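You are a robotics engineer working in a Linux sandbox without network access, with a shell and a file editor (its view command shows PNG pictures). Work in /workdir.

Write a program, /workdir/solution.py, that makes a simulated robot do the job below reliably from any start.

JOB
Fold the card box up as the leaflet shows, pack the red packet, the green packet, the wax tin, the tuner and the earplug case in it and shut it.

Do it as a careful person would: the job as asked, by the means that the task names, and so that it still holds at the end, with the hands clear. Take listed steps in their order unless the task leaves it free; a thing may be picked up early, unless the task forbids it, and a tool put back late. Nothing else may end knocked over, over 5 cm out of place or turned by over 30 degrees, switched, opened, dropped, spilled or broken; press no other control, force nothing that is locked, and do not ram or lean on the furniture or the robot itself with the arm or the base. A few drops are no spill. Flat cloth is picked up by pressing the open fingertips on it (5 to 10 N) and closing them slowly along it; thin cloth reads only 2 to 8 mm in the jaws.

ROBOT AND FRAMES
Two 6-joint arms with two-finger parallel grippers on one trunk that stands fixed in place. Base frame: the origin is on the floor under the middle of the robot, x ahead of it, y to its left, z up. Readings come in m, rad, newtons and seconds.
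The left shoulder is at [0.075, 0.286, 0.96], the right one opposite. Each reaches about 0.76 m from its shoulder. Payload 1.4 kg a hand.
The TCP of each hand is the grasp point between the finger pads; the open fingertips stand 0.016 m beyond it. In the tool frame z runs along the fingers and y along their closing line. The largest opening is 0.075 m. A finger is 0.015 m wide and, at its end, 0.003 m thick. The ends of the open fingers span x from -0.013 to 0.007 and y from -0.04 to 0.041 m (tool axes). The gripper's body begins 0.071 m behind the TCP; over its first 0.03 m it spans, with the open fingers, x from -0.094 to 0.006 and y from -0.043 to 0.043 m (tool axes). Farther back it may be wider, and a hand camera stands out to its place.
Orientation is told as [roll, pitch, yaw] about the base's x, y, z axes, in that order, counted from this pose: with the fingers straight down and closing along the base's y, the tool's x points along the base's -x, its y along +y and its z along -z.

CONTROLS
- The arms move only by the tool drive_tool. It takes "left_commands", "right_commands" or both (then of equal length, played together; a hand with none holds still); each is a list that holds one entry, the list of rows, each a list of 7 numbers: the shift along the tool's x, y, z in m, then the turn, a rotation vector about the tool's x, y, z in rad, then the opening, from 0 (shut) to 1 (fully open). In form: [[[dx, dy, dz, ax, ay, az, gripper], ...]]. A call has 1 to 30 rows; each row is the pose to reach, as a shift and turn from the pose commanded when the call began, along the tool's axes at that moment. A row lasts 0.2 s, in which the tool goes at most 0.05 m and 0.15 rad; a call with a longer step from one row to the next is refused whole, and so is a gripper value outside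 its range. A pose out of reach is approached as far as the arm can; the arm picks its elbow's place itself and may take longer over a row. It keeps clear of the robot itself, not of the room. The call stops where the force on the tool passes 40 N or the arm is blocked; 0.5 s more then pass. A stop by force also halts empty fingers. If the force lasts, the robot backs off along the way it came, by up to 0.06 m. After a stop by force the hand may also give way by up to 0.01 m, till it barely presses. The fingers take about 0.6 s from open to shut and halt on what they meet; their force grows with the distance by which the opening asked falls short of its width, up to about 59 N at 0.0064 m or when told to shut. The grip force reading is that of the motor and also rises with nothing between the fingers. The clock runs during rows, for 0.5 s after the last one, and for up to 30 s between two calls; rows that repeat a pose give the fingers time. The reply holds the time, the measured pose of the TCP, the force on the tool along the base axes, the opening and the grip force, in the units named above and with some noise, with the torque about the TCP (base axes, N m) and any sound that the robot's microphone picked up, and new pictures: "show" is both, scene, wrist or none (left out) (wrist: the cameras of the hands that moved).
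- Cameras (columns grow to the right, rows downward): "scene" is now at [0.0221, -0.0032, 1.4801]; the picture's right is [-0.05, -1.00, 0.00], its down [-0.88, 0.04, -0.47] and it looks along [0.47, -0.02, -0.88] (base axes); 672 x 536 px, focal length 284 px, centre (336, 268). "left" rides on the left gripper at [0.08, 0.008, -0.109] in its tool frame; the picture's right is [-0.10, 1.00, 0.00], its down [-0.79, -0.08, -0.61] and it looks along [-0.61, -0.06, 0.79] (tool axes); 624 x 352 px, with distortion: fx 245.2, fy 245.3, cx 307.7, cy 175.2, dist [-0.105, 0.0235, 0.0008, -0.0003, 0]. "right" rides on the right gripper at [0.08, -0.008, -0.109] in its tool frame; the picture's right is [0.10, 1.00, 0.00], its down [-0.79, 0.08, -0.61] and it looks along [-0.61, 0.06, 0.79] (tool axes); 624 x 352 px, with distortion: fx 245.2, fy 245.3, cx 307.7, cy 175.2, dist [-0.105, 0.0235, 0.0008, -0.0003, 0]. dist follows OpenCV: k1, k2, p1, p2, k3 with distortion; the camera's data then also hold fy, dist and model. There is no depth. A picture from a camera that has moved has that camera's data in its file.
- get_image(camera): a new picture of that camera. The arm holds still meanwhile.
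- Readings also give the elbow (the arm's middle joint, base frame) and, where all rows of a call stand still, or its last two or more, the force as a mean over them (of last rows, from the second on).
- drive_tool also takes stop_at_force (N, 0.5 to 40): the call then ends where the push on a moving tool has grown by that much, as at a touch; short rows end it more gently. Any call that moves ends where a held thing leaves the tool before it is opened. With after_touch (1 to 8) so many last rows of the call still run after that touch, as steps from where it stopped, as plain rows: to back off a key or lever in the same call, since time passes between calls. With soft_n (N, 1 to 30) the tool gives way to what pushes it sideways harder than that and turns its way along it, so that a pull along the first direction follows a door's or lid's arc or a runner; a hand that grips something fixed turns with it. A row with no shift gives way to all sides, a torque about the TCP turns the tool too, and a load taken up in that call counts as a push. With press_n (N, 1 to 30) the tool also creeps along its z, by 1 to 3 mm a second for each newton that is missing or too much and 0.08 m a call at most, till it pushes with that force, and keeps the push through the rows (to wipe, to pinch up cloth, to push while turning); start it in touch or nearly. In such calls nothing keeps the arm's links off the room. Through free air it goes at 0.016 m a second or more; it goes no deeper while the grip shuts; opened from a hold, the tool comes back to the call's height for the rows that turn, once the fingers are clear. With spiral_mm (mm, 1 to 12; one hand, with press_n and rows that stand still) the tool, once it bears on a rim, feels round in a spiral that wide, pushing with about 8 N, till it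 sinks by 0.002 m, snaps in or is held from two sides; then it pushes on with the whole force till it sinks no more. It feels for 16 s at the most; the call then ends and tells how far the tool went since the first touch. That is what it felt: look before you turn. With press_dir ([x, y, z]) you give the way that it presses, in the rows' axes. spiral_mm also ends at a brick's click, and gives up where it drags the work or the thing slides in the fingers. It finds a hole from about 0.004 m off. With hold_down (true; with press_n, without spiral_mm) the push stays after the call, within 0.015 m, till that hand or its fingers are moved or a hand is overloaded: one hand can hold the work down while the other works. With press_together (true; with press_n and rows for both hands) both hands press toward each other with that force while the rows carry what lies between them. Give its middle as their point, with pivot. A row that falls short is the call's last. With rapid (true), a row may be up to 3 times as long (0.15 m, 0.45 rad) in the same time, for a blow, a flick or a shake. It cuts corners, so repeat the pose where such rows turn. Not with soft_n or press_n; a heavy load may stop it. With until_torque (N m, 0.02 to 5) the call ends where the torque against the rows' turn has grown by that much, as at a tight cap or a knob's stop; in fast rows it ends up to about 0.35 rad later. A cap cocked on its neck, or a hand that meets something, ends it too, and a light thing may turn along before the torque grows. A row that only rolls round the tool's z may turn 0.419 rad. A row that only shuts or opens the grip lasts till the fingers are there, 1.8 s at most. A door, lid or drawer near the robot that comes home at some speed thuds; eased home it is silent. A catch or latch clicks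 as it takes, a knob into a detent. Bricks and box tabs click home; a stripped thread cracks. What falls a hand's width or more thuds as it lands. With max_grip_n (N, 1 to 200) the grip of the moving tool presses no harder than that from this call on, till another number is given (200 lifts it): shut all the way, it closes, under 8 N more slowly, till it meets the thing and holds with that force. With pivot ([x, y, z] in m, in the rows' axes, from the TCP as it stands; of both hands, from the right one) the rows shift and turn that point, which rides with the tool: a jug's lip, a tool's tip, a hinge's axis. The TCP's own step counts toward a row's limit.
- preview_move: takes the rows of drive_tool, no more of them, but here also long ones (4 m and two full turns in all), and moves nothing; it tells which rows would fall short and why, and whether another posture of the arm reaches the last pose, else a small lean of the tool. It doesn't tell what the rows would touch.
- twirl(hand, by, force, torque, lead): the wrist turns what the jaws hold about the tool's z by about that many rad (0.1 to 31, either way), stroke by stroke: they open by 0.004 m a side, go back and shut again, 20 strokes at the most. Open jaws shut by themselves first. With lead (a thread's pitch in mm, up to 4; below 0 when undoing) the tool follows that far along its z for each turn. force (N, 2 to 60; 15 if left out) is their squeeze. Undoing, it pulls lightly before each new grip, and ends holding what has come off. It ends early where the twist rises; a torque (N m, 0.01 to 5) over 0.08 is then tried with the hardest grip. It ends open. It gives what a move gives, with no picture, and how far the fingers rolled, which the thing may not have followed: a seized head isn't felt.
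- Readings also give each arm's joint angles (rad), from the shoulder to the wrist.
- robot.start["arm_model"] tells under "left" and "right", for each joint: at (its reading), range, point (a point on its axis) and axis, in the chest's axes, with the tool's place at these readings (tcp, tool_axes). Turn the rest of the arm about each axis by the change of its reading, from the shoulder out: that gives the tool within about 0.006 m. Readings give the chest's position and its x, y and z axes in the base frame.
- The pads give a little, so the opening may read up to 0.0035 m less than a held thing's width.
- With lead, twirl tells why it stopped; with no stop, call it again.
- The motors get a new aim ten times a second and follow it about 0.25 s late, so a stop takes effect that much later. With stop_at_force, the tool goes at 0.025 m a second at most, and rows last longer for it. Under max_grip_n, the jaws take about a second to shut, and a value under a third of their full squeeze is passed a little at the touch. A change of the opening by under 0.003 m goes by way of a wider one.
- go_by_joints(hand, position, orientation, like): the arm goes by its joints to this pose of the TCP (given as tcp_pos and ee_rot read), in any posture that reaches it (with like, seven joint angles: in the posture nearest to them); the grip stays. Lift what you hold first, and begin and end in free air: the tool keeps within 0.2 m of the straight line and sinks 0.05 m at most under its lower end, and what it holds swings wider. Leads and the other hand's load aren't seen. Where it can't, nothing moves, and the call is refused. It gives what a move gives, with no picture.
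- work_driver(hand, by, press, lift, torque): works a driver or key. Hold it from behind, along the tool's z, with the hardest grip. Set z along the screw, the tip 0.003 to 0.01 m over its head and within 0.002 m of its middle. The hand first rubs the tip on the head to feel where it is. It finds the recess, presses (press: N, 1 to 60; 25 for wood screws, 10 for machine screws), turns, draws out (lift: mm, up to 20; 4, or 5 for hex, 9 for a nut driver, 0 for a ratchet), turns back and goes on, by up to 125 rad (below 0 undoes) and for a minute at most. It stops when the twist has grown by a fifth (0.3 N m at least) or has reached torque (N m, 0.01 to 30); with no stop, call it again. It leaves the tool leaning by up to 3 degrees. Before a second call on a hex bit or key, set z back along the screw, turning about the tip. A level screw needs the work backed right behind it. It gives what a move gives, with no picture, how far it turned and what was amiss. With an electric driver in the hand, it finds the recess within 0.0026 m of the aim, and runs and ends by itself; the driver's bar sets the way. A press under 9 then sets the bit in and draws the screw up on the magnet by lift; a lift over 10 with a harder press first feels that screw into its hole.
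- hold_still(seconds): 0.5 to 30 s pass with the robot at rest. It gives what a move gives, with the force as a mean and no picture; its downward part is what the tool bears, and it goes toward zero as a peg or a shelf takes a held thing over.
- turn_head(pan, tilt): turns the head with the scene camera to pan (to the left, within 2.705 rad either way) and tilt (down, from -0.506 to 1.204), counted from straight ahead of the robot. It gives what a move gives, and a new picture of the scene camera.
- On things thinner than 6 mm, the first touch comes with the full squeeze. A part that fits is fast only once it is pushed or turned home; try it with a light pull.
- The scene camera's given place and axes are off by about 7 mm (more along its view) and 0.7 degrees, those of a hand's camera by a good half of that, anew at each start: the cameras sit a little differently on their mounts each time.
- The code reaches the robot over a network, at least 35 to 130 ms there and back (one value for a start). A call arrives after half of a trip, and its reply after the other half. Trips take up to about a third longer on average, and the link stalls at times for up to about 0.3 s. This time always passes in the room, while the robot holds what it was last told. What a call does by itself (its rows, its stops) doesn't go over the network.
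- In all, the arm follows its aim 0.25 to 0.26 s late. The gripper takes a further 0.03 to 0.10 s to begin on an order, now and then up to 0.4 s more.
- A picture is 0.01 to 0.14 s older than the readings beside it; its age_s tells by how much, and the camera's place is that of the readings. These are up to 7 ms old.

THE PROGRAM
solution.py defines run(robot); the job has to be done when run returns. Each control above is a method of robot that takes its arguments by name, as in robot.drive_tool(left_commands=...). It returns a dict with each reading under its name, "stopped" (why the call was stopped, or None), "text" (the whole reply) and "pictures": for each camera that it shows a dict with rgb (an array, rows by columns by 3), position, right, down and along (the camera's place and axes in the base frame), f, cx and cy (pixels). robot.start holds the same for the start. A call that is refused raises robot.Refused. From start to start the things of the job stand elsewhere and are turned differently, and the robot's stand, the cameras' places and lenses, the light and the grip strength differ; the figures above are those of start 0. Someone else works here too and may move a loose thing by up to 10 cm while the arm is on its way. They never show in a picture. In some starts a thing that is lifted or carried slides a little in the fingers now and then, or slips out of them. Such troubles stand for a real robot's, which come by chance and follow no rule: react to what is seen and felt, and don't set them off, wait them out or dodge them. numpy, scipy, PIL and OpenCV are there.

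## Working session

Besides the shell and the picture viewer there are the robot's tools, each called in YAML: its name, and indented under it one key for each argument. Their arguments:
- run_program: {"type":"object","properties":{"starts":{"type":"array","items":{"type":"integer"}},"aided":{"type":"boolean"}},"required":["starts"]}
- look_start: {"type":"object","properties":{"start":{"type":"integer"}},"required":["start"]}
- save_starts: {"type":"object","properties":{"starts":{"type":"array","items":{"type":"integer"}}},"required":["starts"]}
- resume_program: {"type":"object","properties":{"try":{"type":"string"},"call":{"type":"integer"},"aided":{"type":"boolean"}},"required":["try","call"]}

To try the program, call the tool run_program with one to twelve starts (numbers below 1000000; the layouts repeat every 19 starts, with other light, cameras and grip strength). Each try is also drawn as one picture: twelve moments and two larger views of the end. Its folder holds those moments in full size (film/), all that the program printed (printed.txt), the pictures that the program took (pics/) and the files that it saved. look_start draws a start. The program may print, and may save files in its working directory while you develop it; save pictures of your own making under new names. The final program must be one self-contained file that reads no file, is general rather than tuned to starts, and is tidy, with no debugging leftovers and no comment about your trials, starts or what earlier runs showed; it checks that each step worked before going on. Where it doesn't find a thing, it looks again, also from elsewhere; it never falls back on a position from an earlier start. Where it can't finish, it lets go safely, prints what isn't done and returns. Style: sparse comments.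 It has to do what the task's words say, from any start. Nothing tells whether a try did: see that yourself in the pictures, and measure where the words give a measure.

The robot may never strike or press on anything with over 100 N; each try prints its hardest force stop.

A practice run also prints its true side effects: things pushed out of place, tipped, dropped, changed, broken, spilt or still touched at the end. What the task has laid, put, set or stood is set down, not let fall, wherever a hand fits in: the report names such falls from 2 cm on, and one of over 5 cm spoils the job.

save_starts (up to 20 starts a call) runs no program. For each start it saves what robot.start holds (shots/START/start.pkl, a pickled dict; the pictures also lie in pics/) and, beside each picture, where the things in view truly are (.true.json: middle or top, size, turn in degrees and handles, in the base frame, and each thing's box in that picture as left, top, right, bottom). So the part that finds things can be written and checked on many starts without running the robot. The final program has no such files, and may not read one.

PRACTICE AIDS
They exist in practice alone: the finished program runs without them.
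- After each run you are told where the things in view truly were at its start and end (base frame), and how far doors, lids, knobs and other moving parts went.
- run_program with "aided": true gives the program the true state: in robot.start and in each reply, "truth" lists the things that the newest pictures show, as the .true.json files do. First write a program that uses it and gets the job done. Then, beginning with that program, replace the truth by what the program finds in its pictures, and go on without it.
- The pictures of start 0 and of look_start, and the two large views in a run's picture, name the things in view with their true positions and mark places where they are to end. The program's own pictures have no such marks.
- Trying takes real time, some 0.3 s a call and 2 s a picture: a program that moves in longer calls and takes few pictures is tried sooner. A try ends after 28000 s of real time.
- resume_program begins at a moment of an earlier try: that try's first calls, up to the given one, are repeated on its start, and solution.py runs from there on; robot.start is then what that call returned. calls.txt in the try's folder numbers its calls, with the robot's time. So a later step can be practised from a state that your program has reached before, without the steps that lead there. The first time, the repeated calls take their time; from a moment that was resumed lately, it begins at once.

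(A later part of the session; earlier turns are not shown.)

```bash
cd /workdir && cat src/p6_job.py
```

```text
SETTING = 25
SIDES = {-1: 'left', 1: 'right'}
LOCKED = {'front': 89.5, 'top': 82, 'inner': 97, **{name: 89.5 for name in PANELS if name.endswith(('side', 'front ear'))}}


class Bench:
    """The hands, what is known of the box, and the moves that all folds share."""

    def __init__(self, robot):
        self.robot, self.hands = robot, Hands(robot)
        self.box = self.clutter = None
        self.working, self.further = [], collections.Counter()

    @property
    def left(self):
        return self.hands.arms['left']

    @property
    def right(self):
        return self.hands.arms['right']

    def achieve(self, what, creases, done, action, tries=12):
        """Repeat an action until its result is seen."""
        self.working = creases
        for _ in range(tries):
            if done():
                return
            mark(self, what)
            try:
                action()
            except Trouble as trouble:
                note('TROUBLE', str(trouble)[:70], trace(trouble))
                print(f'{what}: {trouble}')
                self.recover()
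        if not done():
            raise Failure(what)

    def recover(self):
        self.hands.withdraw()
        self.look()

    def expect(self, changes):
        self.box = self.box.changed(changes)

    def watch(self):
        for h in ('right', 'left'):
            self.hands.park(h)
        return [self.hands.picture(name) for name in ('scene', 'right', 'left')]

    def look(self, changes=None):
        """See how the box lies now; changes are the angles that the last move should have left."""
        fixed = LOCKED if self.hands.clicks else {}
        unsure = [name for name in (self.working if changes is None else changes) if name not in fixed]
        guess = self.box.changed({**(changes or {}), **fixed})
        loose = [name for name in PANELS if guess[name] > 35 and name not in (*unsure, *fixed, 'back', 'lid')]
        seen = track(self.watch(), guess, unsure, loose)
        self.box = seen.changed({name: (seen[name] + guess[name]) / 2 for name in unsure
                                 if abs(seen[name] - guess[name]) < 7 and name not in ('back', 'lid')})

    def find_flat(self):
        """Find the flat blank with the head's camera; tells how far it has moved."""
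        hands, before = self.hands, self.box
        for h in sorted(hands.arms, key=lambda h: -abs(hands.pose(h)[0][1])):
            hands.park(h, aside=True)
        for pan in (0.1, 0.4, -0.3):
            if hands.head is None:
                self.robot.turn_head(pan=pan, tilt=1.1)
                hands.hold(1)
            view = hands.picture('scene')
            box, score = find_outline(view, Box(0.4, 0.2, 0), range(-180, 180, 3))
            if score > 0.45:
                break
        else:
            raise Failure('finding the blank')
        self.box = refine([view], box, {'x': 0.02, 'y': 0.02, 'yaw': 5}, (6, 4, 3, 2))
        if hands.head is None and align_camera(view, self.box, 0.007, 0.012, (4, 3, 2)) is not None:
            hands.head = view.eye, view.axes
        self.clutter = Clutter(view, self.box)
        note('flat', score, self.box.place * [1e3, 1e3, 1], off_first_station(self.left, self.box.place))
        return np.inf if before is None else np.linalg.norm(self.box.at(0, 200, 0) - before.at(0, 200, 0))

    def learn_arm(self, h):
        for _ in range(3):
            try:
                calibrate(self.hands, h, self.box)
                good = True
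            except Trouble as trouble:
                note('TROUBLE', trouble)
                print(trouble)
                good = False
            if self.find_flat() < 0.003 and good:
                return
            self.hands.arms[h].error = Arm.PRIOR.copy()
        raise Failure(f'gauging the {h} arm')

    def push_blank(self):
        """Push the flat blank by an edge, with the fingertips sliding lightly on the table."""
        path = []
        for tip in plan_push(self.left, self.box, self.clutter):
            lean = np.interp(np.linalg.norm((tip - self.left.root)[:2]), (0.43, 0.57), (0, 36))
            R = rz(self.left.bearing(tip)) @ ry(-lean) @ DOWN
            path.append(self.left.pushing((tip - R @ [0.005, 0, FINGERTIP], R, 0.001), -3 * UP, tip))
        self.hands.travel('left', raised(path[0], 0.025))
        self.hands.go('left', path[0], *path, speed=0.05, wait=2)
        self.hands.go('left', raised(path[-1], 0.04), speed=0.08)

    def lay_blank(self):
        for _ in range(20):
            if off_first_station(self.left, self.box.place) < 1:
                return
            try:
                self.push_blank()
            except Trouble:
                self.hands.withdraw()
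            self.find_flat()
        raise Failure('pushing the blank into reach')

    def crease(self, name, spot, length=0.0):
        return Crease(self.left, self.box, name, spot, length)

    def lift_flap(self, crease, to=55, spare=0.005):
        """One fingertip pins the card by the crease while the other hooks the flap's edge and lifts it."""
        hands, above = self.hands, crease.pinch(0, 0, 0.005)
        hands.travel('left', raised(crease.pinch(0, 0, spare), 0.008), 0.1)
        hands.settle('left', raised(above, 0.005))
        hands.go('left', crease.pinch(0, 4, 0.005), crease.pinch(0, 4), crease.pinch(0, 4), crease.pinch(0, 21), speed=0.04)
        hands.go('left', opened(crease.pinch(0, 21), 0.02), max_grip_n=12, wait=3)
        for angle in swing(10, to):
            hands.go('left', opened(crease.pinch(angle, min(21, 29 - angle / 4)), 0.02), turn=0.3)
            hooked = hands.gap('left') > crease.length - 0.012
            if not hooked:
                break
        note(' lift', angle, round(hands.gap('left') * 1e3))
        hands.go('left', crease.pinch(angle - 5, 0, 0.007), raised(crease.pinch(angle / 2, 0, 0.007), 0.07))
        return hooked

    def grasp(self, *path):
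        self.hands.go('left', *path, speed=0.06, max_grip_n=200, wait=4)
        if not 0.0008 < self.hands.gap('left') < 0.0055:
            raise Trouble('the card is not between the fingers')

    def take_flap(self, crease, rest):
        """Get the pads on both faces of a raised flap; returns its angle and the fingertips' radius."""
        hands, angle = self.hands, max(rest, 36)
        edge = crease.place + crease.length * crease.ray(rest)
        overlap = min(crease.length - 0.014, 0.028, (edge[2] - TABLE - 0.008) / np.sin(np.radians(angle)))
        mouth = edge + crease.ray(angle + 90) * (0.005 if rest < 36 else 0)
        wide = np.interp(rest, (45, 65), (0.026, 0.042))
        hands.travel('left', crease.hand(mouth + 0.02 * crease.ray(angle) + 0.03 * UP, max(angle, 50), wide), 0.1)
        hands.go('left', crease.hand(mouth + 0.015 * crease.ray(angle), angle, wide),
                 off_table(crease.hand(mouth - 0.004 * crease.ray(angle), angle, wide)),
                 off_table(crease.hand(mouth - overlap * crease.ray(angle), angle, wide - 0.004)), speed=0.06)
        self.grasp(*[off_table(crease.grip(angle, crease.length - overlap, gap)) for gap in (0.016, 0.008, 0)])
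        return angle, crease.length - overlap

    def let_go(self, h, gap=0.025):
        pose = opened(self.hands.aim(h), gap)
        self.hands.go(h, pose, pose, pose, backed(pose, 0.04))

    def fold_flap(self, name, spot, length, to, most, slant=0):
        """Raise a flap, or bend a raised one so far over that it springs back to where it should stand."""
        crease = self.crease(name, spot, length)
        crease.slant = max(crease.slant, slant)
        if length * np.sin(np.radians(self.box[name])) < 0.0135:
            self.lift_flap(crease)
            return self.look({name: 23 + self.box[name] / 2})
        start, radius = self.take_flap(crease, self.box[name])
        deep = length - radius > 0.018
        end = min(most, to + self.further[name]) if deep else 85
        self.hands.go('left', *[crease.grip(a, radius) for a in swing(start, end)], wait=2)
        if deep:
            self.further[name] += 4
            for _ in range(self.further[name] // 4):
                self.hands.hold(SETTING)
        note(' bent', self.robot.true.get(name))
        self.hands.go('left', *[crease.grip(a, radius) for a in swing(end, sprung(end) + (10 if deep else 2))])
        self.let_go('left')
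        self.look({name: sprung(end) + 9.5 * deep})

    def slide_box(self, *places):
        """Take the box by a standing side and slide it."""
        box, grips = self.box, []
        for (y, slant), s, flip in itertools.product(((0, 0), (25, 0), (50, 0), (45, 18), (45, -18)), SIDES, (1, -1)):
            name = f'{SIDES[s]} side'
            if box[name] > 55 and (y < 30 or box[f'{SIDES[s]} back ear'] < 20):
                crease, angle = self.crease(name, (91.5 * s, y), 0.045), np.clip(box[name] + 1, 80, 90)
                crease.flip = flip
                grips.append(crease.hand(crease.place + 0.02 * crease.ray(angle), angle, 0, slant))

        def ease(pose):
            return min(self.left.ease(pose), self.left.ease(backed(pose, 0.04)))
        paths = [self.left.as_far_as([grip, *carried(grip, box, places)], 0.045) for grip in grips]
        path = max(paths, key=lambda path: min(map(ease, path), default=-99) + 0.2 * len(path), default=[])
        if not path:
            raise Trouble('no standing side is in reach to take the box by')
        grip = path[0]
        self.hands.travel('left', opened(backed(grip, 0.04), 0.03), 0.1)
        self.grasp(opened(grip, 0.03), grip)
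        self.hands.go('left', *path, speed=0.12, turn=0.5, wait=1)
        p, R = self.hands.pose('left')
        turn = R @ grip[1].T
        self.expect(dict(zip(PLACE, (*(p + turn @ (box.at(0, 0, 0) - grip[0]))[:2], wrap(box['yaw'] + np.degrees(rotvec(turn)[2]))))))
        self.let_go('left')
        self.look({})

    def bring(self, place, within=0.02):
        """Slide the box to a place, round the other things, unless it lies there."""
        for _ in range(4):
            here = self.box.place
            way = place - here
            if np.linalg.norm(way[:2]) < within and abs(way[2]) < 350 * within:
                return
            goal = here + way / np.ceil(abs(way[2]) / 135 + 1e-6)

            def cost(aside):
                places = np.vstack([np.linspace(end, (here + goal) / 2 + aside, 6) for end in (here, goal)])
                return self.clutter.crowding(places, self.box.rim()).sum() + np.linalg.norm(aside) + (places[-1, 0] < 0.3)
            aside = min((vec(x, y, 0) for x in (0, -0.04) for y in (0, -0.04, 0.04) if abs(way[2]) > 40 or x == y == 0), key=cost)
            self.slide_box((here + goal) / 2 + aside, goal)

    def near_arm(self, x, y, yaw, least=0.295):
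        """A place for the box, following the left arm's own offset but keeping off the robot."""
        return vec(max(x + self.left.error[6], least + self.left.drift[0]), y + self.left.error[7], yaw)

    def pin(self, h, y, press):
        """Shut fingertips pin the card, leaning toward their own arm."""
        crease = Crease(self.hands.arms[h], self.box, *(('back', (-15, y)) if h == 'left' else ('front', (10, y))), 0)
        pose = crease.hand(crease.place + 0.003 * UP, 48, 0, 0)
        self.hands.travel(h, raised(pose, 0.02), 0.1)
        self.hands.go(h, pose, crease.arm.pushing(pose, -press * UP, crease.place), speed=0.08)
        return pose


class Folder(Bench):
    """The folds of the leaflet."""

    def fold_side(self, s):
        name = f'{SIDES[s]} side'
        if s > 0:
            self.bring(station(self.left, (91.5, 20), -22, 0.31 + self.left.tucked, -90), 0.035)
        elif self.box[name] < 12 and off_first_station(self.left, self.box.place) > 1.25:
            self.lay_blank()
        self.fold_flap(name, (91.5 * s, 20), 0.045, 140, 143)

    def swing_ear(self, side, end):
        """One fingertip pins the flat wall while the other swings the ear in."""
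        self.bring(self.near_arm(0.315, 0.17, -68) if end > 0 else self.near_arm(0.35, 0.19, 10))
        box, hands, name = self.box, self.hands, f"{SIDES[side]} {'back' if end > 0 else 'front'} ear"
        pin = box.at(35 * side, 92 if end > 0 else -108, 3)

        def compass(angle, press):
            foot = pin - 0.0001 * press * UP
            span = box.at((91.5 - 40 * np.sin(np.radians(angle))) * side, (68.5 + 40 * np.cos(np.radians(angle))) * end, 3) - pin
            span += np.interp(angle, (70, 105), (0.14, 0.45)) * np.linalg.norm(span) * UP
            closing = unit(span)
            pose = tip_pose(foot + span / 2, unit(closing * closing[2] - UP), -side * end * closing, np.linalg.norm(span))
            return self.left.pushing(pose, -press * UP, foot)
        arc = swing(0, (140 if end > 0 else 120) + min(self.further[name], 8))
        hands.travel('left', raised(compass(-26, 0), 0.05), 0.1)
        hands.go('left', raised(compass(-26, 0), 0.008), speed=0.08, max_grip_n=200)
        hands.go('left', compass(-26, 16), *[compass(a, 16) for a in arc], speed=0.05, turn=0.5, wait=2)
        self.further[name] += 4
        hands.hold(SETTING)
        note(' swung', self.robot.true.get(name))
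        hands.go('left', *[compass(a, 16) for a in swing(arc[-1], 48)], compass(48, 0), raised(compass(48, 0), 0.07), speed=0.1)
        self.look({name: 93 if end > 0 else 76})

    def curl_front(self):
        """Bend the crease at the top of the front wall while that wall is pinned flat."""
        self.bring(station(self.left, (-22, -116.5), -20, 0.3, 8))
        if self.box['top'] + self.box['inner'] < 13:
            crease = self.crease('top', (-22, -116.5), 0.0495)
            # A fingertip on the narrow top strip would leave all of the bend to the next crease.
            crease.inset = 0.005
            lifted = self.lift_flap(crease, 48)
            self.expect({'inner': 5})
            self.look({'top': 10})
            if not lifted:
                return
        hands, crease = self.hands, Crease(self.right, self.box, 'top', (50, -116.5), 0.0495)
        crease.flip = 1

        def curling(angle, push, radius=0.03, gap=0.02):
            tip = crease.place + radius * crease.ray(angle) + 0.002 * crease.ray(angle - 90)
            return self.right.pushing(crease.hand(tip + gap / 2 * crease.ray(130), 40, gap, -12), push * crease.ray(angle + 90), tip)
        held = self.pin('left', -104, 20)
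        hands.travel('right', backed(curling(1, 0, 0.06, 0.05), 0.05), 0.1)
        hands.go('right', curling(1, 0, 0.06, 0.05), speed=0.05, max_grip_n=200)
        # A crease that has given is soft, and too hard a push then slides off the flap.
        soft = self.box['top'] + self.box['inner'] > 29
        push = 4.5 + self.further['soft top'] % 3 * 2 if soft else 8 + min(self.further['top'], 1)
        self.further['soft top' if soft else 'top'] += 1
        hands.go('right', curling(2, 0, 0.046, 0.045), curling(12, 1, 0.038, 0.038), curling(25, push / 2 - 1, 0.033, 0.028),
                 curling(42, push - 1.5, 0.032), *[curling(a, push, 0.032) for a in (55, 70)],
                 *[curling(a, min(push, 6.5)) for a in range(85, 131, 15)], speed=0.07, wait=2)
        hands.hold(10)
        note(' curled', self.robot.true.get('top'), self.robot.true.get('inner'), push)
        hands.go('right', curling(100, 2), curling(70, 0), backed(curling(60, 0), 0.04))
        hands.go('left', held, backed(held, 0.06))
        self.expect({'inner': 10})
        self.look({'top': 66})

    def hold_side(self, side, press):
        """The left hand grips a side, sets it upright and holds the box down by it."""
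        crease = self.crease(f'{SIDES[side]} side', (91.5 * side, 58), 0.045)
        start, upright = (crease.hand(crease.place + 0.024 * crease.ray(a), a, 0, 25 * side * crease.flip) for a in (80, 92))
        self.hands.travel('left', opened(backed(start, 0.04), 0.03), 0.1)
        self.hands.go('left', opened(start, 0.03), start, max_grip_n=200, wait=3)
        self.hands.go('left', self.left.pushing(upright, -press * UP - crease.way, upright[0]), speed=0.08)
        return upright

    def seat_front(self):
        """Press on the standing double wall until its tabs drop into their slots, squeezing it again if need be."""
        hands, crease = self.hands, self.crease('front', (0, -68))

        def over(height, gap, turn=0):
            return crease.place + (height + FINGERTIP) * UP, rz(self.box['yaw'] + turn) @ DOWN, gap
        if self.further['front']:
            hands.travel('left', over(0.06, 0.04), 0.1)
            hands.go('left', over(0.008, 0.04), speed=0.06, max_grip_n=200)
            hands.go('left', over(0.008, 0), wait=6)
            hands.go('left', *[over(0.008, 0.04)] * 4, over(0.06, 0.04))
        self.further['front'] += 1
        ridge = over(0.046, 0.07, -90)
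        hands.travel('left', raised(ridge, 0.02), 0.1)
        hands.go('left', ridge, self.left.pushing(ridge, -18 * UP, ridge[0]), speed=0.04, wait=4)
        hands.go('left', ridge, raised(ridge, 0.04), speed=0.08)
        self.look()

    def roll_front(self):
        """Raise the front wall, roll the inner wall over the ears and squeeze its tabs home."""
        if self.box['front'] > 72:
            return self.seat_front()
        if self.box['front'] < 13:
            self.bring(station(self.left, (-22, -116.5), -20, 0.3, 8), 0.05)
            self.lift_flap(self.crease('front', (-18, -71.5), 0.047), spare=0.02)
            return self.look({'front': 22})
        self.bring(self.near_arm(0.36, 0.16, -20), 0.015)
        hands, crease = self.hands, Crease(self.right, self.box, 'front', (30, -71.5), 0.045)
        crease.flip, rest = 1, max(22, self.box['front'])

        def raising(front, push):
            tip = crease.place + np.interp(rest, (22, 35), (0.038, 0.033)) * crease.ray(front) + 0.002 * crease.ray(front - 90)
            return self.right.pushing(crease.hand(tip + 0.035 * crease.ray(130), 40, 0.07, -5), push * crease.ray(front + 95), tip)

        def rolling(top, inner, angle):
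            tip, across = on_inner_wall(crease, 90, top, inner, 0.031, CARD / 2), crease.ray(angle - 90)
            gap = (CARD / 2 - (tip - crease.place) @ crease.way) / (across @ crease.way)
            return crease.hand(tip + gap / 2 * across, angle, gap, -18)

        def astride(height, width, gap, slant=-18):
            return crease.hand(crease.place + height * UP - (width - CARD) / 2 * crease.way, 88, gap, slant)

        def lean(pose, push, press, **options):
            hands.go('right', self.right.pushing(pose, -push * crease.way - press * UP, pose[0]), speed=0.06, **options)
        held = self.pin('left', 35, 18)
        hands.travel('right', backed(raising(rest - 10, 0), 0.06), 0.1)
        hands.go('right', raising(rest - 10, 0), speed=0.08, max_grip_n=200)
        hands.go('right', *[raising(a, np.interp(a - rest, (2, 18, 66), (2.5, 5, 7.8))) for a in swing(rest + 2, 88, 16)], speed=0.06)
        if np.linalg.norm(hands.pose('right')[0] - raising(88, 0)[0]) > 0.028:
            raise Trouble('the finger slid off the front wall')
        lean(rolling(65, 12, 50), 7, 2)
        lean(rolling(80, 15, 58), 6, 6)
        hands.go('left', held)
        hands.go('left', self.hold_side(-1, 0))
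        self.let_go('left')
        held = self.hold_side(1, 8)
        note(' held', self.robot.news())
        lean(rolling(90, 30, 76), 2, 4)
        lean(rolling(90, 60, 88), 2, 4)
        lean(astride(0.006, 0.034, 0.034), 2, 4, wait=3)
        lean(astride(0.006, 0.034, 0.034), 2, 0)
        lean(astride(0.006, 0.012, 0), 1, 0, wait=5)
        for slant in (-8, -22, -8, -18):
            lean(astride(0.007, 0.01, 0, slant), 1, 0)
        note(' squeezed', hands.gap('right') * 1e3, self.robot.news())
        lean(astride(0.007, 0.01, 0), 1, 0, max_grip_n=10, wait=5)
        hands.move({'right': [astride(0.007, 0.01, 0)], 'left': [held]})
        self.let_go('left')
        self.let_go('right', 0.04)
        self.look({'front': 88, 'top': 72, 'inner': 105})

    def fold_tuck(self):
        self.bring(station(self.left, (-20, 249.5), 12, 0.29, 0), 0.03)
        self.fold_flap('flap', (-20, 249.5), 0.0375, 120, 128)

    def fold_wing(self, s):
        self.bring(station(self.left, (86.5 * s, 195), *((2, 0.3) if s > 0 else (-20, 0.325 + self.left.tucked)), 90), 0.03)
        self.fold_flap(f'{SIDES[s]} wing', (86.5 * s, 203), 0.038, 151, 153, 14)

    def lid_spot(self, hinge, back, lid, radius):
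        return hinge.place + 0.045 * hinge.ray(back) + radius * hinge.ray(back + lid) + CARD / 2 * hinge.ray(back + lid - 90)

    def tipping(self, back, lid, push, radius=0.115, gap=0.0):
        """A left fingertip on the outside of the lid."""
        hinge = self.crease('back', (-10, 71.5))
        tip = self.lid_spot(hinge, back, lid, radius)
        return self.left.pushing(hinge.hand(tip + gap / 2 * hinge.ray(-50), 40, gap, 10), push * hinge.ray(back + lid + 100), tip)

    def stand_lid(self):
        """Reach behind the open lid and push it upright."""
        back, lid = self.box['back'], self.box['lid']
        self.hands.travel('left', self.tipping(back, lid - 9, 0, 0.17), 0.2)
        self.hands.go('left', self.tipping(back, lid - 9, 0),
                      *[self.tipping(a, lid, 1.2) for a in swing(back, 91)], speed=0.1)

    def raise_back(self):
        """Lift the lid by its flap, or push it on until the back wall stands."""
        self.bring(self.near_arm(0.33, 0.15, -5, 0.31), 0.025)
        hands, start, flap = self.hands, self.box['back'], self.box['flap']
        crease = self.crease('back', (-20, 71.5))

        def grip(back, gap=0.0):
            return crease.hand(crease.place + 0.178 * crease.ray(back) + 0.016 * crease.ray(back + flap), back + flap, gap, 0)
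        held = self.pin('right', 0, 9)
        if start < 15:
            hands.travel('left', backed(grip(start, 0.03), 0.04), 0.1)
            self.grasp(grip(start, 0.03), grip(start))
            arc = self.left.as_far_as(map(grip, swing(30, 64, 4)))
            hands.go('left', *map(grip, swing(start, 30)), *arc, wait=2)
            hands.hold(SETTING)
            hands.go('left', *arc[::-1], grip(30))
            self.let_go('left')
        else:
            self.stand_lid()
            hands.go('left', self.tipping(92, 10, 1.5), wait=2)
            hands.hold(SETTING)
            note(' up', self.robot.true.get('back'), self.robot.true.get('lid'))
            away = [self.tipping(a, 0, 0) for a in swing(92, 40)] + [self.tipping(40, 0, 0, r) for r in (0.14, 0.155, 0.17, 0.18)]
            hands.go('left', *self.left.as_far_as(away), speed=0.1)
        hands.go('right', held, backed(held, 0.09))
        self.look({'back': 22 if start < 15 else 46})

    def shut(self):
        """The left hand folds the lid down and backs the box while the right pushes the flap in."""
        hands, rest, start = self.hands, self.box['flap'], min(self.box['lid'], 35)
        hinge, wall = self.crease('back', (-10, 71.5)), Crease(self.right, self.box, 'front', (-10, -71.5), 0)

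        def on_lid(lid, push, backing=0):
            tip = self.lid_spot(hinge, 90, lid, 0.062)
            span = hinge.place + 0.004 * hinge.way + 0.0355 * UP - tip
            pose = hinge.hand(tip + span / 2, 90 + np.degrees(np.arcsin(unit(span)[2])), np.linalg.norm(span), 10)
            return self.left.pushing(pose, push * hinge.ray(lid + 180) - backing * hinge.way, tip)

        def on_flap(lid, flap, push):
            total = 90 + lid + flap
            tip = hinge.place + 0.045 * UP + 0.133 * hinge.ray(90 + lid) + 0.023 * hinge.ray(total) + 0.003 * hinge.ray(total - 90)
            return self.right.pushing(wall.hand(tip, 42, 0, 0), push * hinge.ray(total + 90), tip)
        stop = wall.hand(wall.place + 0.034 * UP + 0.004 * wall.way, 42, 0, 0)
        hands.travel('right', backed(stop, 0.03), 0.1)
        hands.go('right', stop)
        self.stand_lid()
        hands.move({'left': [self.tipping(90, start + (35 - start) * t, 1 + 2 * t, 0.115 - 0.053 * t, 0.07 * t) for t in np.linspace(0, 1, 5)]
                    + [on_lid(a, 3) for a in swing(43, 63)],
                    'right': [self.right.pushing(stop, -1.5 * wall.way, stop[0])]}, speed=0.08)
        hands.go('right', backed(stop, 0.04), raised(backed(stop, 0.04), 0.05), on_flap(63, rest - 35, 0))
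        hands.go('right', on_flap(63, rest - 5, 0))
        for flap in (85, 100, 118):
            push = max(0, flap - rest) / 9
            hands.move({'left': [on_lid(63, 3, 0.7 * push)], 'right': [on_flap(63, flap, push)]}, speed=0.06)
        note(' pushed', self.robot.news())
        for lid in (70, 79):
            hands.move({'left': [on_lid(lid, 6, 0.7 * push)], 'right': [on_flap(lid, 118, push)]}, speed=0.04)
        hands.move({'left': [on_lid(80, 5)], 'right': [on_flap(79, 100, 0), backed(on_flap(77, 90, 0), 0.06)]}, speed=0.08)
        for push in range(4, 13, 2):
            hands.go('left', on_lid(90, push), speed=0.05, wait=5)
            if hands.pose('left')[0][2] < on_lid(90, 0)[0][2] + 0.001:
                break
        hands.hold(SETTING)
        hands.go('left', on_lid(90, 0), backed(opened(on_lid(90, 0), OPENING), 0.12), speed=0.06)
        self.look({'back': 88, 'lid': 92, 'flap': 87})

    def fold_up(self):
        def fold(name, least, action, *arguments):
            self.achieve(f'folding the {name}', [name], lambda: self.box[name] > least - max(0, self.further[name] - 8),
                         lambda: action(*arguments))
        for s in SIDES:
            fold(f'{SIDES[s]} side', 75, self.fold_side, s)
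        for s in (1, -1):
            fold(f'{SIDES[s]} front ear', 63, self.swing_ear, s, -1)
        self.achieve('bending the top of the front wall', ['top'], lambda: self.box['top'] + self.box['inner'] > 58, self.curl_front)
        self.achieve('locking the front wall', ['front', 'top', 'inner'],
                     lambda: self.hands.clicks and self.further['front'], self.roll_front)
        fold('flap', 58, self.fold_tuck)
        for s in (1, -1):
            fold(f'{SIDES[s]} wing', 83.5, self.fold_wing, s)
        for s in (1, -1):
            fold(f'{SIDES[s]} back ear', 87, self.swing_ear, s, 1)
        fold('back', 35, self.raise_back)
```

```bash
cd /workdir && cat src/p1_arm.py src/p2_motion.py
```

```text
"""Fold a card mailer box from its flat blank, pack five things in it and shut it."""
import collections
import contextlib
import functools
import itertools
import re

import cv2
import numpy as np
from scipy.ndimage import gaussian_filter1d
from scipy.optimize import least_squares
from scipy.spatial import ConvexHull
from scipy.spatial.transform import Rotation

TABLE = 0.72
TABLE_FROM = 0.275
FINGERTIP = 0.016
OPENING = 0.075
UP = np.array([0.0, 0.0, 1.0])
DOWN = np.diag([-1.0, 1.0, -1.0])
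LIMITS = np.array([[-2.583, 3.019], [-1.535, 2.059], [0.035, 3.054],
                   [-1.535, 1.535], [0.035, 3.106], [-2.059, 2.059]])
STIFFNESS = np.array([80.0, 80.0, 85.0, 12.0, 11.0, 11.0])


class Trouble(Exception):
    """An attempt at a step did not work."""


class Failure(Exception):
    """A step cannot be done."""


def vec(*v):
    return np.array(v, float)


def unit(v):
    return v / np.linalg.norm(v, axis=-1, keepdims=True)


def rotv(v):
    return cv2.Rodrigues(np.asarray(v, float))[0]


def rotvec(R):
    return Rotation.from_matrix(R).as_rotvec()


def rx(deg):
    return rotv([np.radians(deg), 0, 0])


def ry(deg):
    return rotv([0, np.radians(deg), 0])


def rz(deg):
    return rotv([0, 0, np.radians(deg)])


def wrap(deg, period=360):
    return (deg + period / 2) % period - period / 2


def cross(a, b):
    return vec(a[1] * b[2] - a[2] * b[1], a[2] * b[0] - a[0] * b[2], a[0] * b[1] - a[1] * b[0])


class Arm:
    """Kinematics of one arm, and the difference between where it reads and where it is."""

    # joint offsets, base shift, base tilt, sag of the joints, camera shift, camera turn
    PRIOR = np.r_[[0] * 11, 0.01, 0.015, 0.05, 0.1, 0.1, [0] * 6]
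    SPREAD = np.r_[[0.04] * 6, [0.02] * 3, [0.005] * 2, 0.008, 0.01, 0.03, 0.04, 0.1, [0.005] * 3, [0.007] * 3]

    def __init__(self, name):
        self.name = name
        self.side = 1.0 if name == 'left' else -1.0
        self.base = vec(0.06, 0.3 * self.side, 0.96)
        self.error, self.mount, self.hidden = self.PRIOR.copy(), None, 0

    @property
    def root(self):
        return self.base + self.error[6:9]

    @property
    def drift(self):
        """How far the head's camera, by which the arm is gauged, misplaces everything."""
        ahead = self.base + [0.29, 0, -0.16]
        return self.real(ahead, DOWN)[0] - ahead

    @property
    def tucked(self):
        """How much nearer to the robot the wrist's offset brings the hand's camera."""
        return max(0, -0.17 * self.error[3])

    def bearing(self, p):
        return np.degrees(np.arctan2(p[1] - self.root[1], p[0] - self.root[0]))

    def joints(self, p, R):
        """Joint angles for a read pose, and their margin to the limits."""
        wrist = p - R @ [0.044, 0, 0.1663] - self.base
        az = np.arctan2(wrist[1], wrist[0])
        out, z = vec(np.cos(az), np.sin(az), 0), R[:, 2]
        lean = np.arcsin(max(-1, min(1, z[1] * out[0] - z[0] * out[1])))
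        pitch = np.arctan2(z @ out, z[2]) % (2 * np.pi)
        u, v = wrist @ out - 0.02 - 0.074 * np.sin(pitch), wrist[2] - 0.074 * np.cos(pitch)
        c = (u * u + v * v - 0.264 ** 2 - 0.2523 ** 2) / (2 * 0.264 * 0.2523)
        bend = np.arccos(max(-1, min(1, c)))
        lift = np.arctan2(u, v) - np.arctan2(0.2523 * np.sin(bend), 0.264 + 0.2523 * np.cos(bend))
        x = np.cos(pitch) * out - np.sin(pitch) * UP
        roll = np.arctan2(cross(x, R[:, 0]) @ z, x @ R[:, 0])
        q = vec(-self.side * az, lift, bend + 0.2402, pitch - lift - bend - 0.2402,
                np.pi / 2 + self.side * lean, -self.side * roll)
        return q, min((q - LIMITS[:, 0]).min(), (LIMITS[:, 1] - q).min(), (0.99 - c) * 2)

    def chain(self, q):
        """Tool pose and the places of shoulder, elbow and both wrist joints."""
        out = vec(np.cos(q[0]), -self.side * np.sin(q[0]), 0)

        def way(a):
            return np.sin(a) * out + np.cos(a) * UP
        shoulder = self.base + 0.02 * out
        elbow = shoulder + 0.264 * way(q[1])
        fore = elbow + 0.2523 * way(q[1] + q[2] - 0.2402)
        pitch, lean = q[1] + q[2] + q[3], self.side * (q[4] - np.pi / 2)
        wrist = fore + 0.074 * way(pitch)
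        z = np.cos(lean) * way(pitch) + np.sin(lean) * cross(UP, out)
        x = rotv(-self.side * q[5] * z) @ way(pitch + np.pi / 2)
        R = np.array([x, cross(z, x), z]).T
        return wrist + R @ [0.044, 0, 0.1663], R, (shoulder, elbow, fore, wrist)

    def levers(self, q):
        """Lever of the hand's weight about each joint but the first."""
        _, R, (shoulder, elbow, fore, wrist) = self.chain(q)
        across = cross(UP, unit(shoulder - self.base))
        weight = wrist + R @ [0.015, 0, 0.06]
        axes = (across, across, across, self.side * cross(unit(wrist - fore), across), -self.side * R[:, 2])
        return np.array([-cross(a, weight - at)[2] for a, at in zip(axes, (shoulder, elbow, fore, wrist, wrist))])

    def placed(self, q, levers, error):
        p, R, _ = self.chain(q + error[:6] + np.r_[0, error[11:16] * levers])
        tilt = rotv([error[9], error[10], 0])
        return self.base + tilt @ (p - self.base) + error[6:9], tilt @ R

    def camera(self, p, R, error):
        return p + R @ (self.mount[0] + error[16:19]), R @ rotv(error[19:]) @ self.mount[1]

    def real(self, p, R):
        q = self.joints(p, R)[0]
        return self.placed(q, self.levers(q), self.error)

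    def read(self, p, R):
        tilt = rotv([self.error[9], self.error[10], 0]).T
        q = self.joints(self.base + tilt @ (p - self.error[6:9] - self.base), tilt @ R)[0] - self.error[:6]
        return self.chain(q - np.r_[0, self.error[11:16] * self.levers(q)])[:2]

    def margin(self, p, R):
        return min(self.joints(p - self.error[6:9], R)[1] + 0.02, self.joints(*self.read(p, R))[1])

    def as_far_as(self, poses, retreat=0.0):
        """The part of a path that is in reach, and leaves the hand a way back along its fingers."""
        return list(itertools.takewhile(lambda pose: min(self.margin(*backed(pose, by)[:2]) for by in (0, retreat)) > 0, poses))

    def pushing(self, pose, force, at, torque=np.zeros(3)):
        """The pose to command so that the soft arm stays at this one while it pushes with a force at a point."""
        q = self.joints(*pose[:2])[0]
        (p, R, _), give = self.chain(q), np.zeros(6)
        for j, step in enumerate(np.eye(6) * 1e-5):
            moved, turned, _ = self.chain(q + step)
            spin = rotvec(turned @ R.T)
            give[j] = (force @ (moved - p + cross(spin, at - p)) + torque @ spin) / 1e-5 / STIFFNESS[j]
        return (*self.chain(q + give)[:2], pose[2])

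    def spheres(self, p, R, gap):
        """Rows of x, y, z and radius that cover the hand (but for its fingertips) and the forearm."""
        y = gap / 2
        hand = [(x, s * w, z, r) for s in (1, -1) for x, w, z, r in (
            (-0.002, y + 0.007, -0.035, 0.008), (-0.045, y + 0.007, -0.035, 0.008),
            (-0.008, y + 0.014, -0.06, 0.015), (-0.08, y + 0.01, -0.065, 0.015),
            (-0.01, 0.027, -0.086, 0.018), (-0.044, 0.027, -0.086, 0.018), (-0.078, 0.027, -0.086, 0.018))]
        hand += [(-0.044, 0, z, 0.03) for z in (-0.11, -0.14, -0.175)]
        hand = np.array(hand + [(0.088, 0.008 * self.side, -0.12, 0.024), (0.04, 0, -0.135, 0.01)])
        hand[:, :3] = hand[:, :3] @ R.T + p
        shoulder, elbow, fore, wrist = self.chain(self.joints(p, R)[0])[2]
        motor = wrist + 0.07 * cross(unit(wrist - fore), cross(UP, unit(shoulder - self.base)))
        links = [[*(fore + (elbow - fore) * t), 0.038] for t in np.arange(0, 1, 0.15)]
        return np.vstack([hand, [*motor, 0.038], [*wrist, 0.038], links])

    def room(self, p, R, gap=OPENING):
        """Clearance of the arm from the table, and from the robot's stand both as it reads and as it is."""
        read, real = self.spheres(*self.read(p, R), gap), self.spheres(p, R, gap)
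        x, _, z, r = np.vstack([read, real - np.r_[self.drift, 0.017]]).T
        stand = np.hypot(np.maximum(x - 0.168, 0), np.maximum(z - 0.865, 0)) - r
        return min(stand.min(), (real[:, 2] - real[:, 3] - TABLE).min())

    def ease(self, pose):
        """Below nought where a pose cannot be had, 1 where it is well clear of all limits."""
        return min(1, self.margin(*pose[:2]) / 0.15, (self.room(*pose) - 0.01) / 0.025)


# place, heading and lean of a parked hand
WATCH = {'left': ((0.29, 0.43, 0.9), -58, 28), 'right': ((0.27, -0.16, 0.92), 70, 34)}
ASIDE = {'left': ((0.25, 0.52, 0.95), 45, 0), 'right': ((0.3, -0.47, 0.93), -20, 0)}


class Hands:
    """Moves the hands to real poses; a pose is (TCP, tool axes, opening in m)."""

    def __init__(self, robot):
        self.robot = robot
        self.reply = robot.start
        self.arms = {h: Arm(h) for h in ('left', 'right')}
        self.sent = {h: self.reading(h) for h in self.arms}
        self.opening = {h: min(OPENING, self.gap(h)) for h in self.arms}
        self.lost, self.clicks, self.head = set(), 0, None
        for h, arm in self.arms.items():
            view, (p, R) = View(robot.start['pictures'][h]), self.reading(h)
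            arm.mount = R.T @ (view.eye - p), R.T @ view.axes

    def reading(self, h):
        return vec(*self.reply[h + '_tcp_pos']), Rotation.from_euler('xyz', self.reply[h + '_ee_rot']).as_matrix() @ DOWN

    def pose(self, h):
        return self.arms[h].real(*self.reading(h))

    def aim(self, h):
        return (*self.arms[h].real(*self.sent[h]), self.opening[h])

    def gap(self, h):
        return self.reply[h + '_finger_gap']

    def squeeze(self, h):
        return self.reply[h + '_gripper_force']

    def rows(self, paths, speed, turn):
        rows = {h: [] for h in paths}
        last = {h: self.aim(h) for h in paths}
        for i in range(max(map(len, paths.values()))):
            goal = {h: path[min(i, len(path) - 1)] for h, path in paths.items()}
            spin = {h: rotvec(last[h][1].T @ goal[h][1]) for h in paths}
            time = max(max(np.linalg.norm(goal[h][0] - last[h][0]) / speed, np.linalg.norm(spin[h]) / turn) for h in paths)
            count = max(1, int(np.ceil(time / 0.2)))
            for h in paths:
                (p, R, gap), (q, _, to) = last[h], goal[h]
                rows[h] += [(p + (q - p) * t, R @ rotv(spin[h] * t), gap + (to - gap) * t)
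                            for t in np.arange(1, count + 1) / count]
            last = goal
        return rows

    def move(self, paths, speed=0.2, turn=0.65, wait=0, anyhow=False, carrying=False, **options):
        """Drive the hands through their lists of poses."""
        rows = {h: part + part[-1:] * wait for h, part in self.rows(paths, speed, turn).items()}
        for h in rows:
            if not anyhow and min(self.arms[h].margin(p, R) for p, R, _ in rows[h]) < min(-0.01, self.arms[h].margin(*self.aim(h)[:2]) - 0.02):
                note('unreachable', *[(i, len(rows[h]), p * 1e3, np.degrees(self.arms[h].joints(p, R)[0])) for i, (p, R, _) in enumerate(rows[h]) if self.arms[h].margin(p, R) < -0.01][:1])
                raise Trouble(f'the {h} hand cannot reach')
        for i in range(0, len(rows[h]), 30):
            stopped = self.drive({h: [(*self.arms[h].read(p, R), gap) for p, R, gap in part[i:i + 30]]
                                  for h, part in rows.items()}, options)
            if stopped and 'left the tool' in stopped and not carrying:
                row = re.search(r'in row (\d+)', self.reply['text'])
                done = min(i + (int(row[1]) if row else 30), len(rows[h]) - 1)
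                return self.move({h: part[done:] for h, part in rows.items()}, 0.2, 0.65, **options)
            if stopped:
                raise Trouble(stopped)

    def drive(self, rows, options):
        commands = {}
        for h, part in rows.items():
            p0, R0 = self.sent[h]
            commands[h + '_commands'] = [[np.r_[R0.T @ (p - p0), rotvec(R0.T @ R), np.clip(gap / OPENING, 0, 1)].tolist()
                                          for p, R, gap in part]]
        try:
            self.reply = self.robot.drive_tool(**commands, **options)
        except self.robot.Refused as refusal:
            raise Trouble(f'a move was refused: {refusal}')
        for h, part in rows.items():
            self.sent[h], self.opening[h] = part[-1][:2], part[-1][2]
        self.listen()
        stopped = 'a move fell short' if 'out of reach' in self.reply['text'] else self.reply['stopped']
        if stopped:
            self.sent = {h: self.reading(h) for h in self.arms}
            self.lost = set(self.arms)
        return stopped

    def listen(self):
        self.clicks += ''.join(re.findall(r'heard.*', self.reply['text'])).count('click')

    def hold(self, seconds):
        self.reply = {**self.reply, **self.robot.hold_still(seconds=seconds)}
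        self.listen()

    def go(self, h, *poses, **options):
        return self.move({h: poses}, **options)

    def travel(self, h, pose, over=0.08, **options):
        """Go to a pose through free air, turning as the joints allow and keeping the TCP over a height."""
        arm, ends = self.arms[h], []
        for p, R, gap in (self.aim(h), pose):
            rise = max(0, TABLE + over - p[2])
            while rise > 0 and arm.margin(p + rise * UP, R) < 0.02:
                rise -= 0.01
            ends.append((p + max(0, rise) * UP, R, gap))
        a, b = (arm.joints(*arm.read(p, R))[0] for p, R, _ in ends)
        path = []
        for t in np.linspace(0, 1, int(np.abs(b - a).max() / 0.25) + 2)[1:-1]:
            p, R = arm.real(*arm.chain(a + (b - a) * t)[:2])
            dip = max(0, min(end[0][2] for end in ends) - p[2])
            path.append((p + dip * UP if arm.margin(p + dip * UP, R) > 0 else p, R, pose[2]))
        self.go(h, ends[0], *path, ends[1], pose, **options)

    def settle(self, h, pose, within=0.001, **options):
        """Go to a pose and take out what the joints' friction leaves; returns the pose commanded."""
        p, R, gap = pose
        self.go(h, pose, speed=0.1, **options)
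        for _ in range(4):
            at, axes = self.pose(h)
            if np.linalg.norm(pose[0] - at) < within:
                break
            p, R = p + 0.7 * (pose[0] - at), rotv(0.7 * rotvec(pose[1] @ axes.T)) @ R
            self.go(h, (p, R, gap), **options)
        return p, R, gap

    def park(self, h, aside=False):
        """Put a hand where its camera watches the work, or right out of the way."""
        p, heading, lean = (ASIDE if aside else WATCH)[h]
        pose = vec(*p), rz(heading) @ ry(-lean) @ DOWN, OPENING
        if np.linalg.norm(self.aim(h)[0] - p) > 0.0005:
            self.travel(h, pose, 0.14)
        if h in self.lost:
            # After a stop only a move by joints makes the commanded pose known again.
            p, R = self.sent[h] = self.arms[h].read(*pose[:2])
            try:
                self.reply = {**self.reply, **self.robot.go_by_joints(
                    hand=h, position=p.tolist(), orientation=Rotation.from_matrix(R @ DOWN).as_euler('xyz').tolist())}
                self.lost.discard(h)
            except self.robot.Refused:
                self.sent[h] = self.reading(h)

    def withdraw(self):
        """Let go and get both hands clear, from wherever they are."""
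        low = sorted((h for h in self.arms if np.linalg.norm(self.pose(h)[0] - WATCH[h][0]) > 0.03), reverse=True)
        for h in low:
            pose = *self.pose(h), min(OPENING, self.gap(h) + 0.02)
            for path in ([pose] * 4, [backed(pose, 0.04)], [raised(backed(pose, 0.04), 0.05)]):
                with contextlib.suppress(Trouble):
                    self.go(h, *path, speed=0.08, anyhow=True)
        for h in ('right', 'left') * 2:
            with contextlib.suppress(Trouble):
                self.park(h)

    def camera(self, h, p, R):
        """Where a hand's camera really is at a read pose."""
        arm = self.arms[h]
        return arm.camera(*arm.real(p, R), arm.error)

    def picture(self, name):
        self.reply = {**self.reply, **self.robot.get_image(camera=name)}
        view = View(self.reply['pictures'][name])
        if name in self.arms:
            view.eye, view.axes = self.camera(name, *self.reading(name))
            view.hidden = view.hidden + self.arms[name].hidden
        elif self.head:
            view.eye, view.axes = self.head
        for h in self.arms.keys() - {name}:
            view.hide(self.arms[h].spheres(*self.pose(h), self.gap(h)))
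        return view
```

```bash
cd /workdir && cat src/p5_moves.py; cat sweep.py; cat S.sh; grep -n "TROUBLE\|MARK\|locking" runs/101_start21/printed.txt | head -40
```

```text
def tool_axes(fingers, closing):
    return np.c_[cross(closing, fingers), closing, fingers]


def tip_pose(tips, fingers, closing, gap):
    return tips - FINGERTIP * fingers, tool_axes(fingers, closing), gap


def raised(pose, by):
    return pose[0] + by * UP, pose[1], pose[2]


def backed(pose, by):
    return pose[0] - by * pose[1][:, 2], pose[1], pose[2]


def opened(pose, gap):
    return pose[0], pose[1], gap


def off_table(pose):
    p, R, gap = pose
    lowest = p[2] + FINGERTIP * R[2, 2] - 0.007 * abs(R[2, 0]) - (gap / 2 + 0.003) * abs(R[2, 1])
    return raised(pose, max(0, TABLE + 0.002 - lowest))


def swing(start, end, step=12):
    return np.linspace(start, end, int(abs(end - start) / step) + 2)


class Crease:
    """Poses of a hand at one spot of a crease whose parent panel lies on the table."""

    def __init__(self, arm, box, name, spot, length):
        p, R = box.frame()
        self.arm, self.length, self.inset = arm, length, 0.0
        self.place, self.way = p + R @ vec(*spot, 0) / 1000, R @ PANELS[name][2]
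        self.flip = np.sign(cross(UP, self.way) @ (arm.base - self.place))
        self.slant = max(range(0, 31, 5), key=lambda slant: min(
            0.15, *(arm.margin(*self.hand(self.place + r * self.ray(a), a, 0, slant)[:2]) for a, r in ((36, 0.06), (150, 0.02)))))

    def ray(self, angle):
        return np.cos(np.radians(angle)) * self.way + np.sin(np.radians(angle)) * UP

    def hand(self, tips, angle, gap, slant=None):
        slant = np.radians(self.slant if slant is None else slant)
        back = np.cos(slant) * self.ray(angle) + np.sin(slant) * self.flip * cross(UP, self.way)
        return tip_pose(tips, -back, self.flip * self.ray(angle - 90), gap)

    def pinch(self, angle, press, spare=0.0):
        """One fingertip presses just inside the crease, the other is at the flap's edge."""
        sink = 0.00015 * press * UP
        inner = self.place - max(self.inset, 0.002 + min(spare, 0.005)) * self.way + CARD / 2 * UP - sink
        outer = self.place + (self.length + spare) * self.ray(angle) + CARD / 2 * self.ray(angle - 90) - 0.67 * sink
        tilt = np.degrees(np.arcsin(unit(outer - inner)[2]))
        return self.arm.pushing(self.hand((inner + outer) / 2, 90 + tilt, np.linalg.norm(outer - inner), 0), -press * UP, inner)

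    def grip(self, angle, radius, gap=0.0):
        """The pads on both faces of the flap."""
        return self.hand(self.place + radius * self.ray(angle), angle, gap)


def carried(pose, box, places):
    """The poses of a hand that slides the box through places given as x, y and yaw."""
    p, R, gap = pose
    path, last = [], vec(box['x'], box['y'], box['yaw'])
    for place in places:
        for x, y, yaw in np.linspace(last, place, len(swing(last[2], place[2])))[1:]:
            turn = rz(yaw - box['yaw'])
            path.append((vec(x, y, TABLE) + turn @ (p - box.at(0, 0, 0)), turn @ R, gap))
        last = place
    return path


def station(arm, spot, bearing, radius, yaw):
    """The box's place that has a spot of it at a bearing and radius from an arm, turned by yaw from that bearing."""
    centre = arm.root + rz(bearing) @ vec(radius, 0, 0) - rz(bearing + yaw) @ vec(*spot, 0) / 1000
    return vec(centre[0], centre[1], bearing + yaw)


def on_inner_wall(crease, front, top, inner, reach, off=0.0):
    total = front + top + inner
    return (crease.place + 0.045 * crease.ray(front) + 0.007 * crease.ray(front + top)
            + reach * crease.ray(total) + off * crease.ray(total - 90))


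def sprung(angle):
    """Where a crease comes to rest after it was bent this far."""
    return max(0, 0.58 * angle - 8)
"""dry runs with the arms' errors of all layouts and with larger made-up ones"""
import dev,traceback,sys,io,contextlib,multiprocessing
from dev import *
dev.MODE[0]='dry'; dev.Hands.picture=lambda s,n:None
dev.note=lambda *a:a[0] in('unreachable','TROUBLE') and print(*a)
E=pickle.load(open('errs.pkl','rb'))
def made(d,side,roll=0,lean=0):
    e=Arm.PRIOR.copy(); e[3]=np.radians(d); e[4]=np.radians(lean); e[5]=np.radians(roll); e[13]=.075
    a=Arm(side); a.error=e; p=vec(.35,.25*a.side,.8); e[6:9]-=a.real(p,DOWN)[0]-p; return e
for d in (-11,-8,-6,6,8,11): E[f'd{d}']=[made(d,'left'),made(d,'right')]
for d in (-7,7): E[f'r{d}']=[made(0,'left',d),made(0,'right',d)]
for d in (-4,4): E[f'l{d}']=[made(0,'left',0,d),made(0,'right',0,d)]
_bring=Bench.bring
def bring(s,place,within=.02):
    _bring(s,place,within); d=(s.box.place-place)*[1e3,1e3,1]
    if np.abs(d).max()>8 and 'roll_front' not in str(where()): print('OFF',d.round(),where()[-1])
Bench.bring=bring
def one(k):
    out=io.StringIO()
    with contextlib.redirect_stdout(out):
        r=dev.Fake(); robot=dev.Spy(r); dev.DONE.clear()
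        try:
            J=begin(robot); J.clutter=Clutter.__new__(Clutter); J.clutter.distance=np.ones((200,260))
            for h,e in zip(('left','right'),E[k]): J.hands.arms[h].error=r.arms[h].error=e
            J.box=Box(*station(J.left,(-91.5,20),-13,.335,-92))
            J.fold_up(); J.find_goods()
            for n in GOODS: r.held=GOODS[n][0][1]/1e3; J.further[n]=4; J.pack(n)
            J.fill(); J.close(); print('ok',robot.n)
        except Exception as e: print('DRY ERR',[f'{f.name}:{f.lineno}' for f in traceback.extract_tb(e.__traceback__)][1:],repr(e))
    L=list(dict.fromkeys(re.sub(r"['\[\],]",'',l)[:150] for l in out.getvalue().split('\n') if l))
    return f'{k}: '+' | '.join(L[:9]+L[9:][-1:])
if __name__=='__main__':
    keys=[k for k in E if str(k) in sys.argv[1:]] or list(E)
    with multiprocessing.Pool(2) as P:
        for l in P.imap(one,keys): print(l,flush=True)
for d in $(ls -d /workdir/runs/* | tail -${1:-1}); do echo "== $(basename $d): $(grep '^@' $d/log.txt | cut -d' ' -f2- | sed -E 's/packing the //; s/ the (top of the )?front wall//' | uniq -c | awk '{n=$1; $1=""; k=substr($0,2); e=1; if(k~/side|bending|^back/) e=2; if(k~/flap|wing|locking/) e=3; if(n!=e) printf "%s x%d, ",k,n}') flats $(grep -c ^flat $d/log.txt)"; grep -E 'TROUBLE|ERR|unreach|missing' $d/log.txt | sed -E 's/  +/ /g; s/the force on the tool passed its limit a?/FORCE/' | cut -c1-150 | uniq -c | head -8; echo $(grep '  seen' $d/log.txt | sed -E 's/.*true//; s/\.[0-9]? */ /g; s/ +/ /g; s/\[ /[/; s/ \]/]/') '|' $(tail -3 $d/log.txt | grep -v ERR); done
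1:locking the front wall: the left hand cannot reach
2:locking the front wall: stopped in row 2 (left hand): the force on the tool passed its limit at 40 N (the readings are from after the stop); the commanded pose is now the measured one
3:locking the front wall: the left hand cannot reach
4:locking the front wall: the left hand cannot reach
5:locking the front wall: the left hand cannot reach
6:locking the front wall: the left hand cannot reach
```

```bash
cd /workdir && grep -n "@.*locking" -A12 runs/101_start21/log.txt | cut -c1-220 | head -120; grep -n "cal\|error" runs/101_start21/log.txt | head
```

```text
46:@213 locking the front wall
47- lift 55.0 43
48-  > rs=78 inner=8 top=67 front=23 !rs+6 ?front23
49:@228 locking the front wall
50-  > x=331 y=174 yaw=-20 rs=83
51-unreachable (7, 9, array([452.7, 214.5, 795.1]), array([-1.3, 58.5, 69.2, 70.9, 70.3, 67.6]))
52-TROUBLE the left hand cannot reach ['achieve:32', 'roll_front:369', 'hold_side:309']
53-  > x=340 y=212 rfe=81 front=49 lfe=80 ls=82 !lfe-5
54:@260 locking the front wall
55-  > x=328 y=172
56-TROUBLE stopped in row 2 (left hand): the force on the tool passed its limit a ['achieve:32', 'roll_front:369', 'hold_side:310']
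57-  > x=336 y=199 !lfe-6
58:@296 locking the front wall
59-  > x=329 y=173
60-unreachable (7, 9, array([450.8, 212.4, 795.1]), array([-1. , 58.2, 69.8, 70.6, 70.4, 67.6]))
61-TROUBLE the left hand cannot reach ['achieve:32', 'roll_front:369', 'hold_side:309']
62-  > x=336 y=204 !lfe-6
63:@328 locking the front wall
64-  > x=329 y=173
65-unreachable (7, 9, array([450.5, 212.7, 795.1]), array([-1. , 58.2, 69.8, 70.6, 70.4, 67.5]))
66-TROUBLE the left hand cannot reach ['achieve:32', 'roll_front:369', 'hold_side:309']
67-  > x=337 y=203 !lfe-6
68:@360 locking the front wall
69-  > x=330 y=172
70-unreachable (7, 9, array([451.6, 211.9, 795.1]), array([-0.9, 58.3, 69.6, 70.7, 70.3, 67.7]))
71-TROUBLE the left hand cannot reach ['achieve:32', 'roll_front:369', 'hold_side:309']
72-  > x=338 y=199
73:@392 locking the front wall
74-  > x=331 y=172
75-unreachable (7, 9, array([452.2, 212.5, 795.1]), array([-1. , 58.5, 69.2, 70.9, 70.4, 67.6]))
76-TROUBLE the left hand cannot reach ['achieve:32', 'roll_front:369', 'hold_side:309']
77-  > x=339 y=203 front=51 !lfe-6
78:@424 locking the front wall
79-  > x=328 y=171
80- held y=184 rfe=89 rs=87 inner=15 top=82 front=85 lfe=90 ls=92
81- squeezed 9.0 y=175 inner=109 top=71 front=90 ls=89
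82-  > inner=98 top=81 ?front90 ?inner97
83:@466 locking the front wall
84-  > inner=89 top=90 !top-8
85-@473 flap
86-  > x=378 y=130 yaw=11 rs=90 !top-8
87- lift 43.75 22
88-  > flap=15 !top-8 !flap+5
89-@496 flap
90- lift 55.0 32
91-  > flap=32 !top-8
92-@511 flap
93- bent 117.8
94-  > y=123 flap=70 !top-8
95-@522 right wing
2:cal left 9 1.26 off [ 0.6 -0.8  0.1 -8.1 -0.7  4.2] base [-38.7  10.2   4.2] sag [ 2.   2.8  7.7 10.3 15.4] cam [ 4.9 -2.2  0.3]
3:cal left 11 1.27 off [ 0.5 -0.8  0.4 -8.3 -0.6  4.1] base [-38.5   9.2   4.8] sag [ 2.1  2.2  6.7 12.9 11. ] cam [ 4.7 -2.2  0.2]
17:cal right 10 0.92 off [-0.8  0.1  0.1 -0.8 -0.6 -1.3] base [-11.2   4.1   2.8] sag [ 0.9  1.4  6.6 10.8 14.1] cam [2.6 4.1 1.9]
18:cal right 11 0.9 off [-0.8  0.2  0.1 -0.8 -0.6 -1.3] base [-11.3   4.2   2.7] sag [ 0.8  1.3  6.1 10.9 13.1] cam [2.7 4.1 1.5]
167:END 818 calls 2037 s wall 76 s cpu
```

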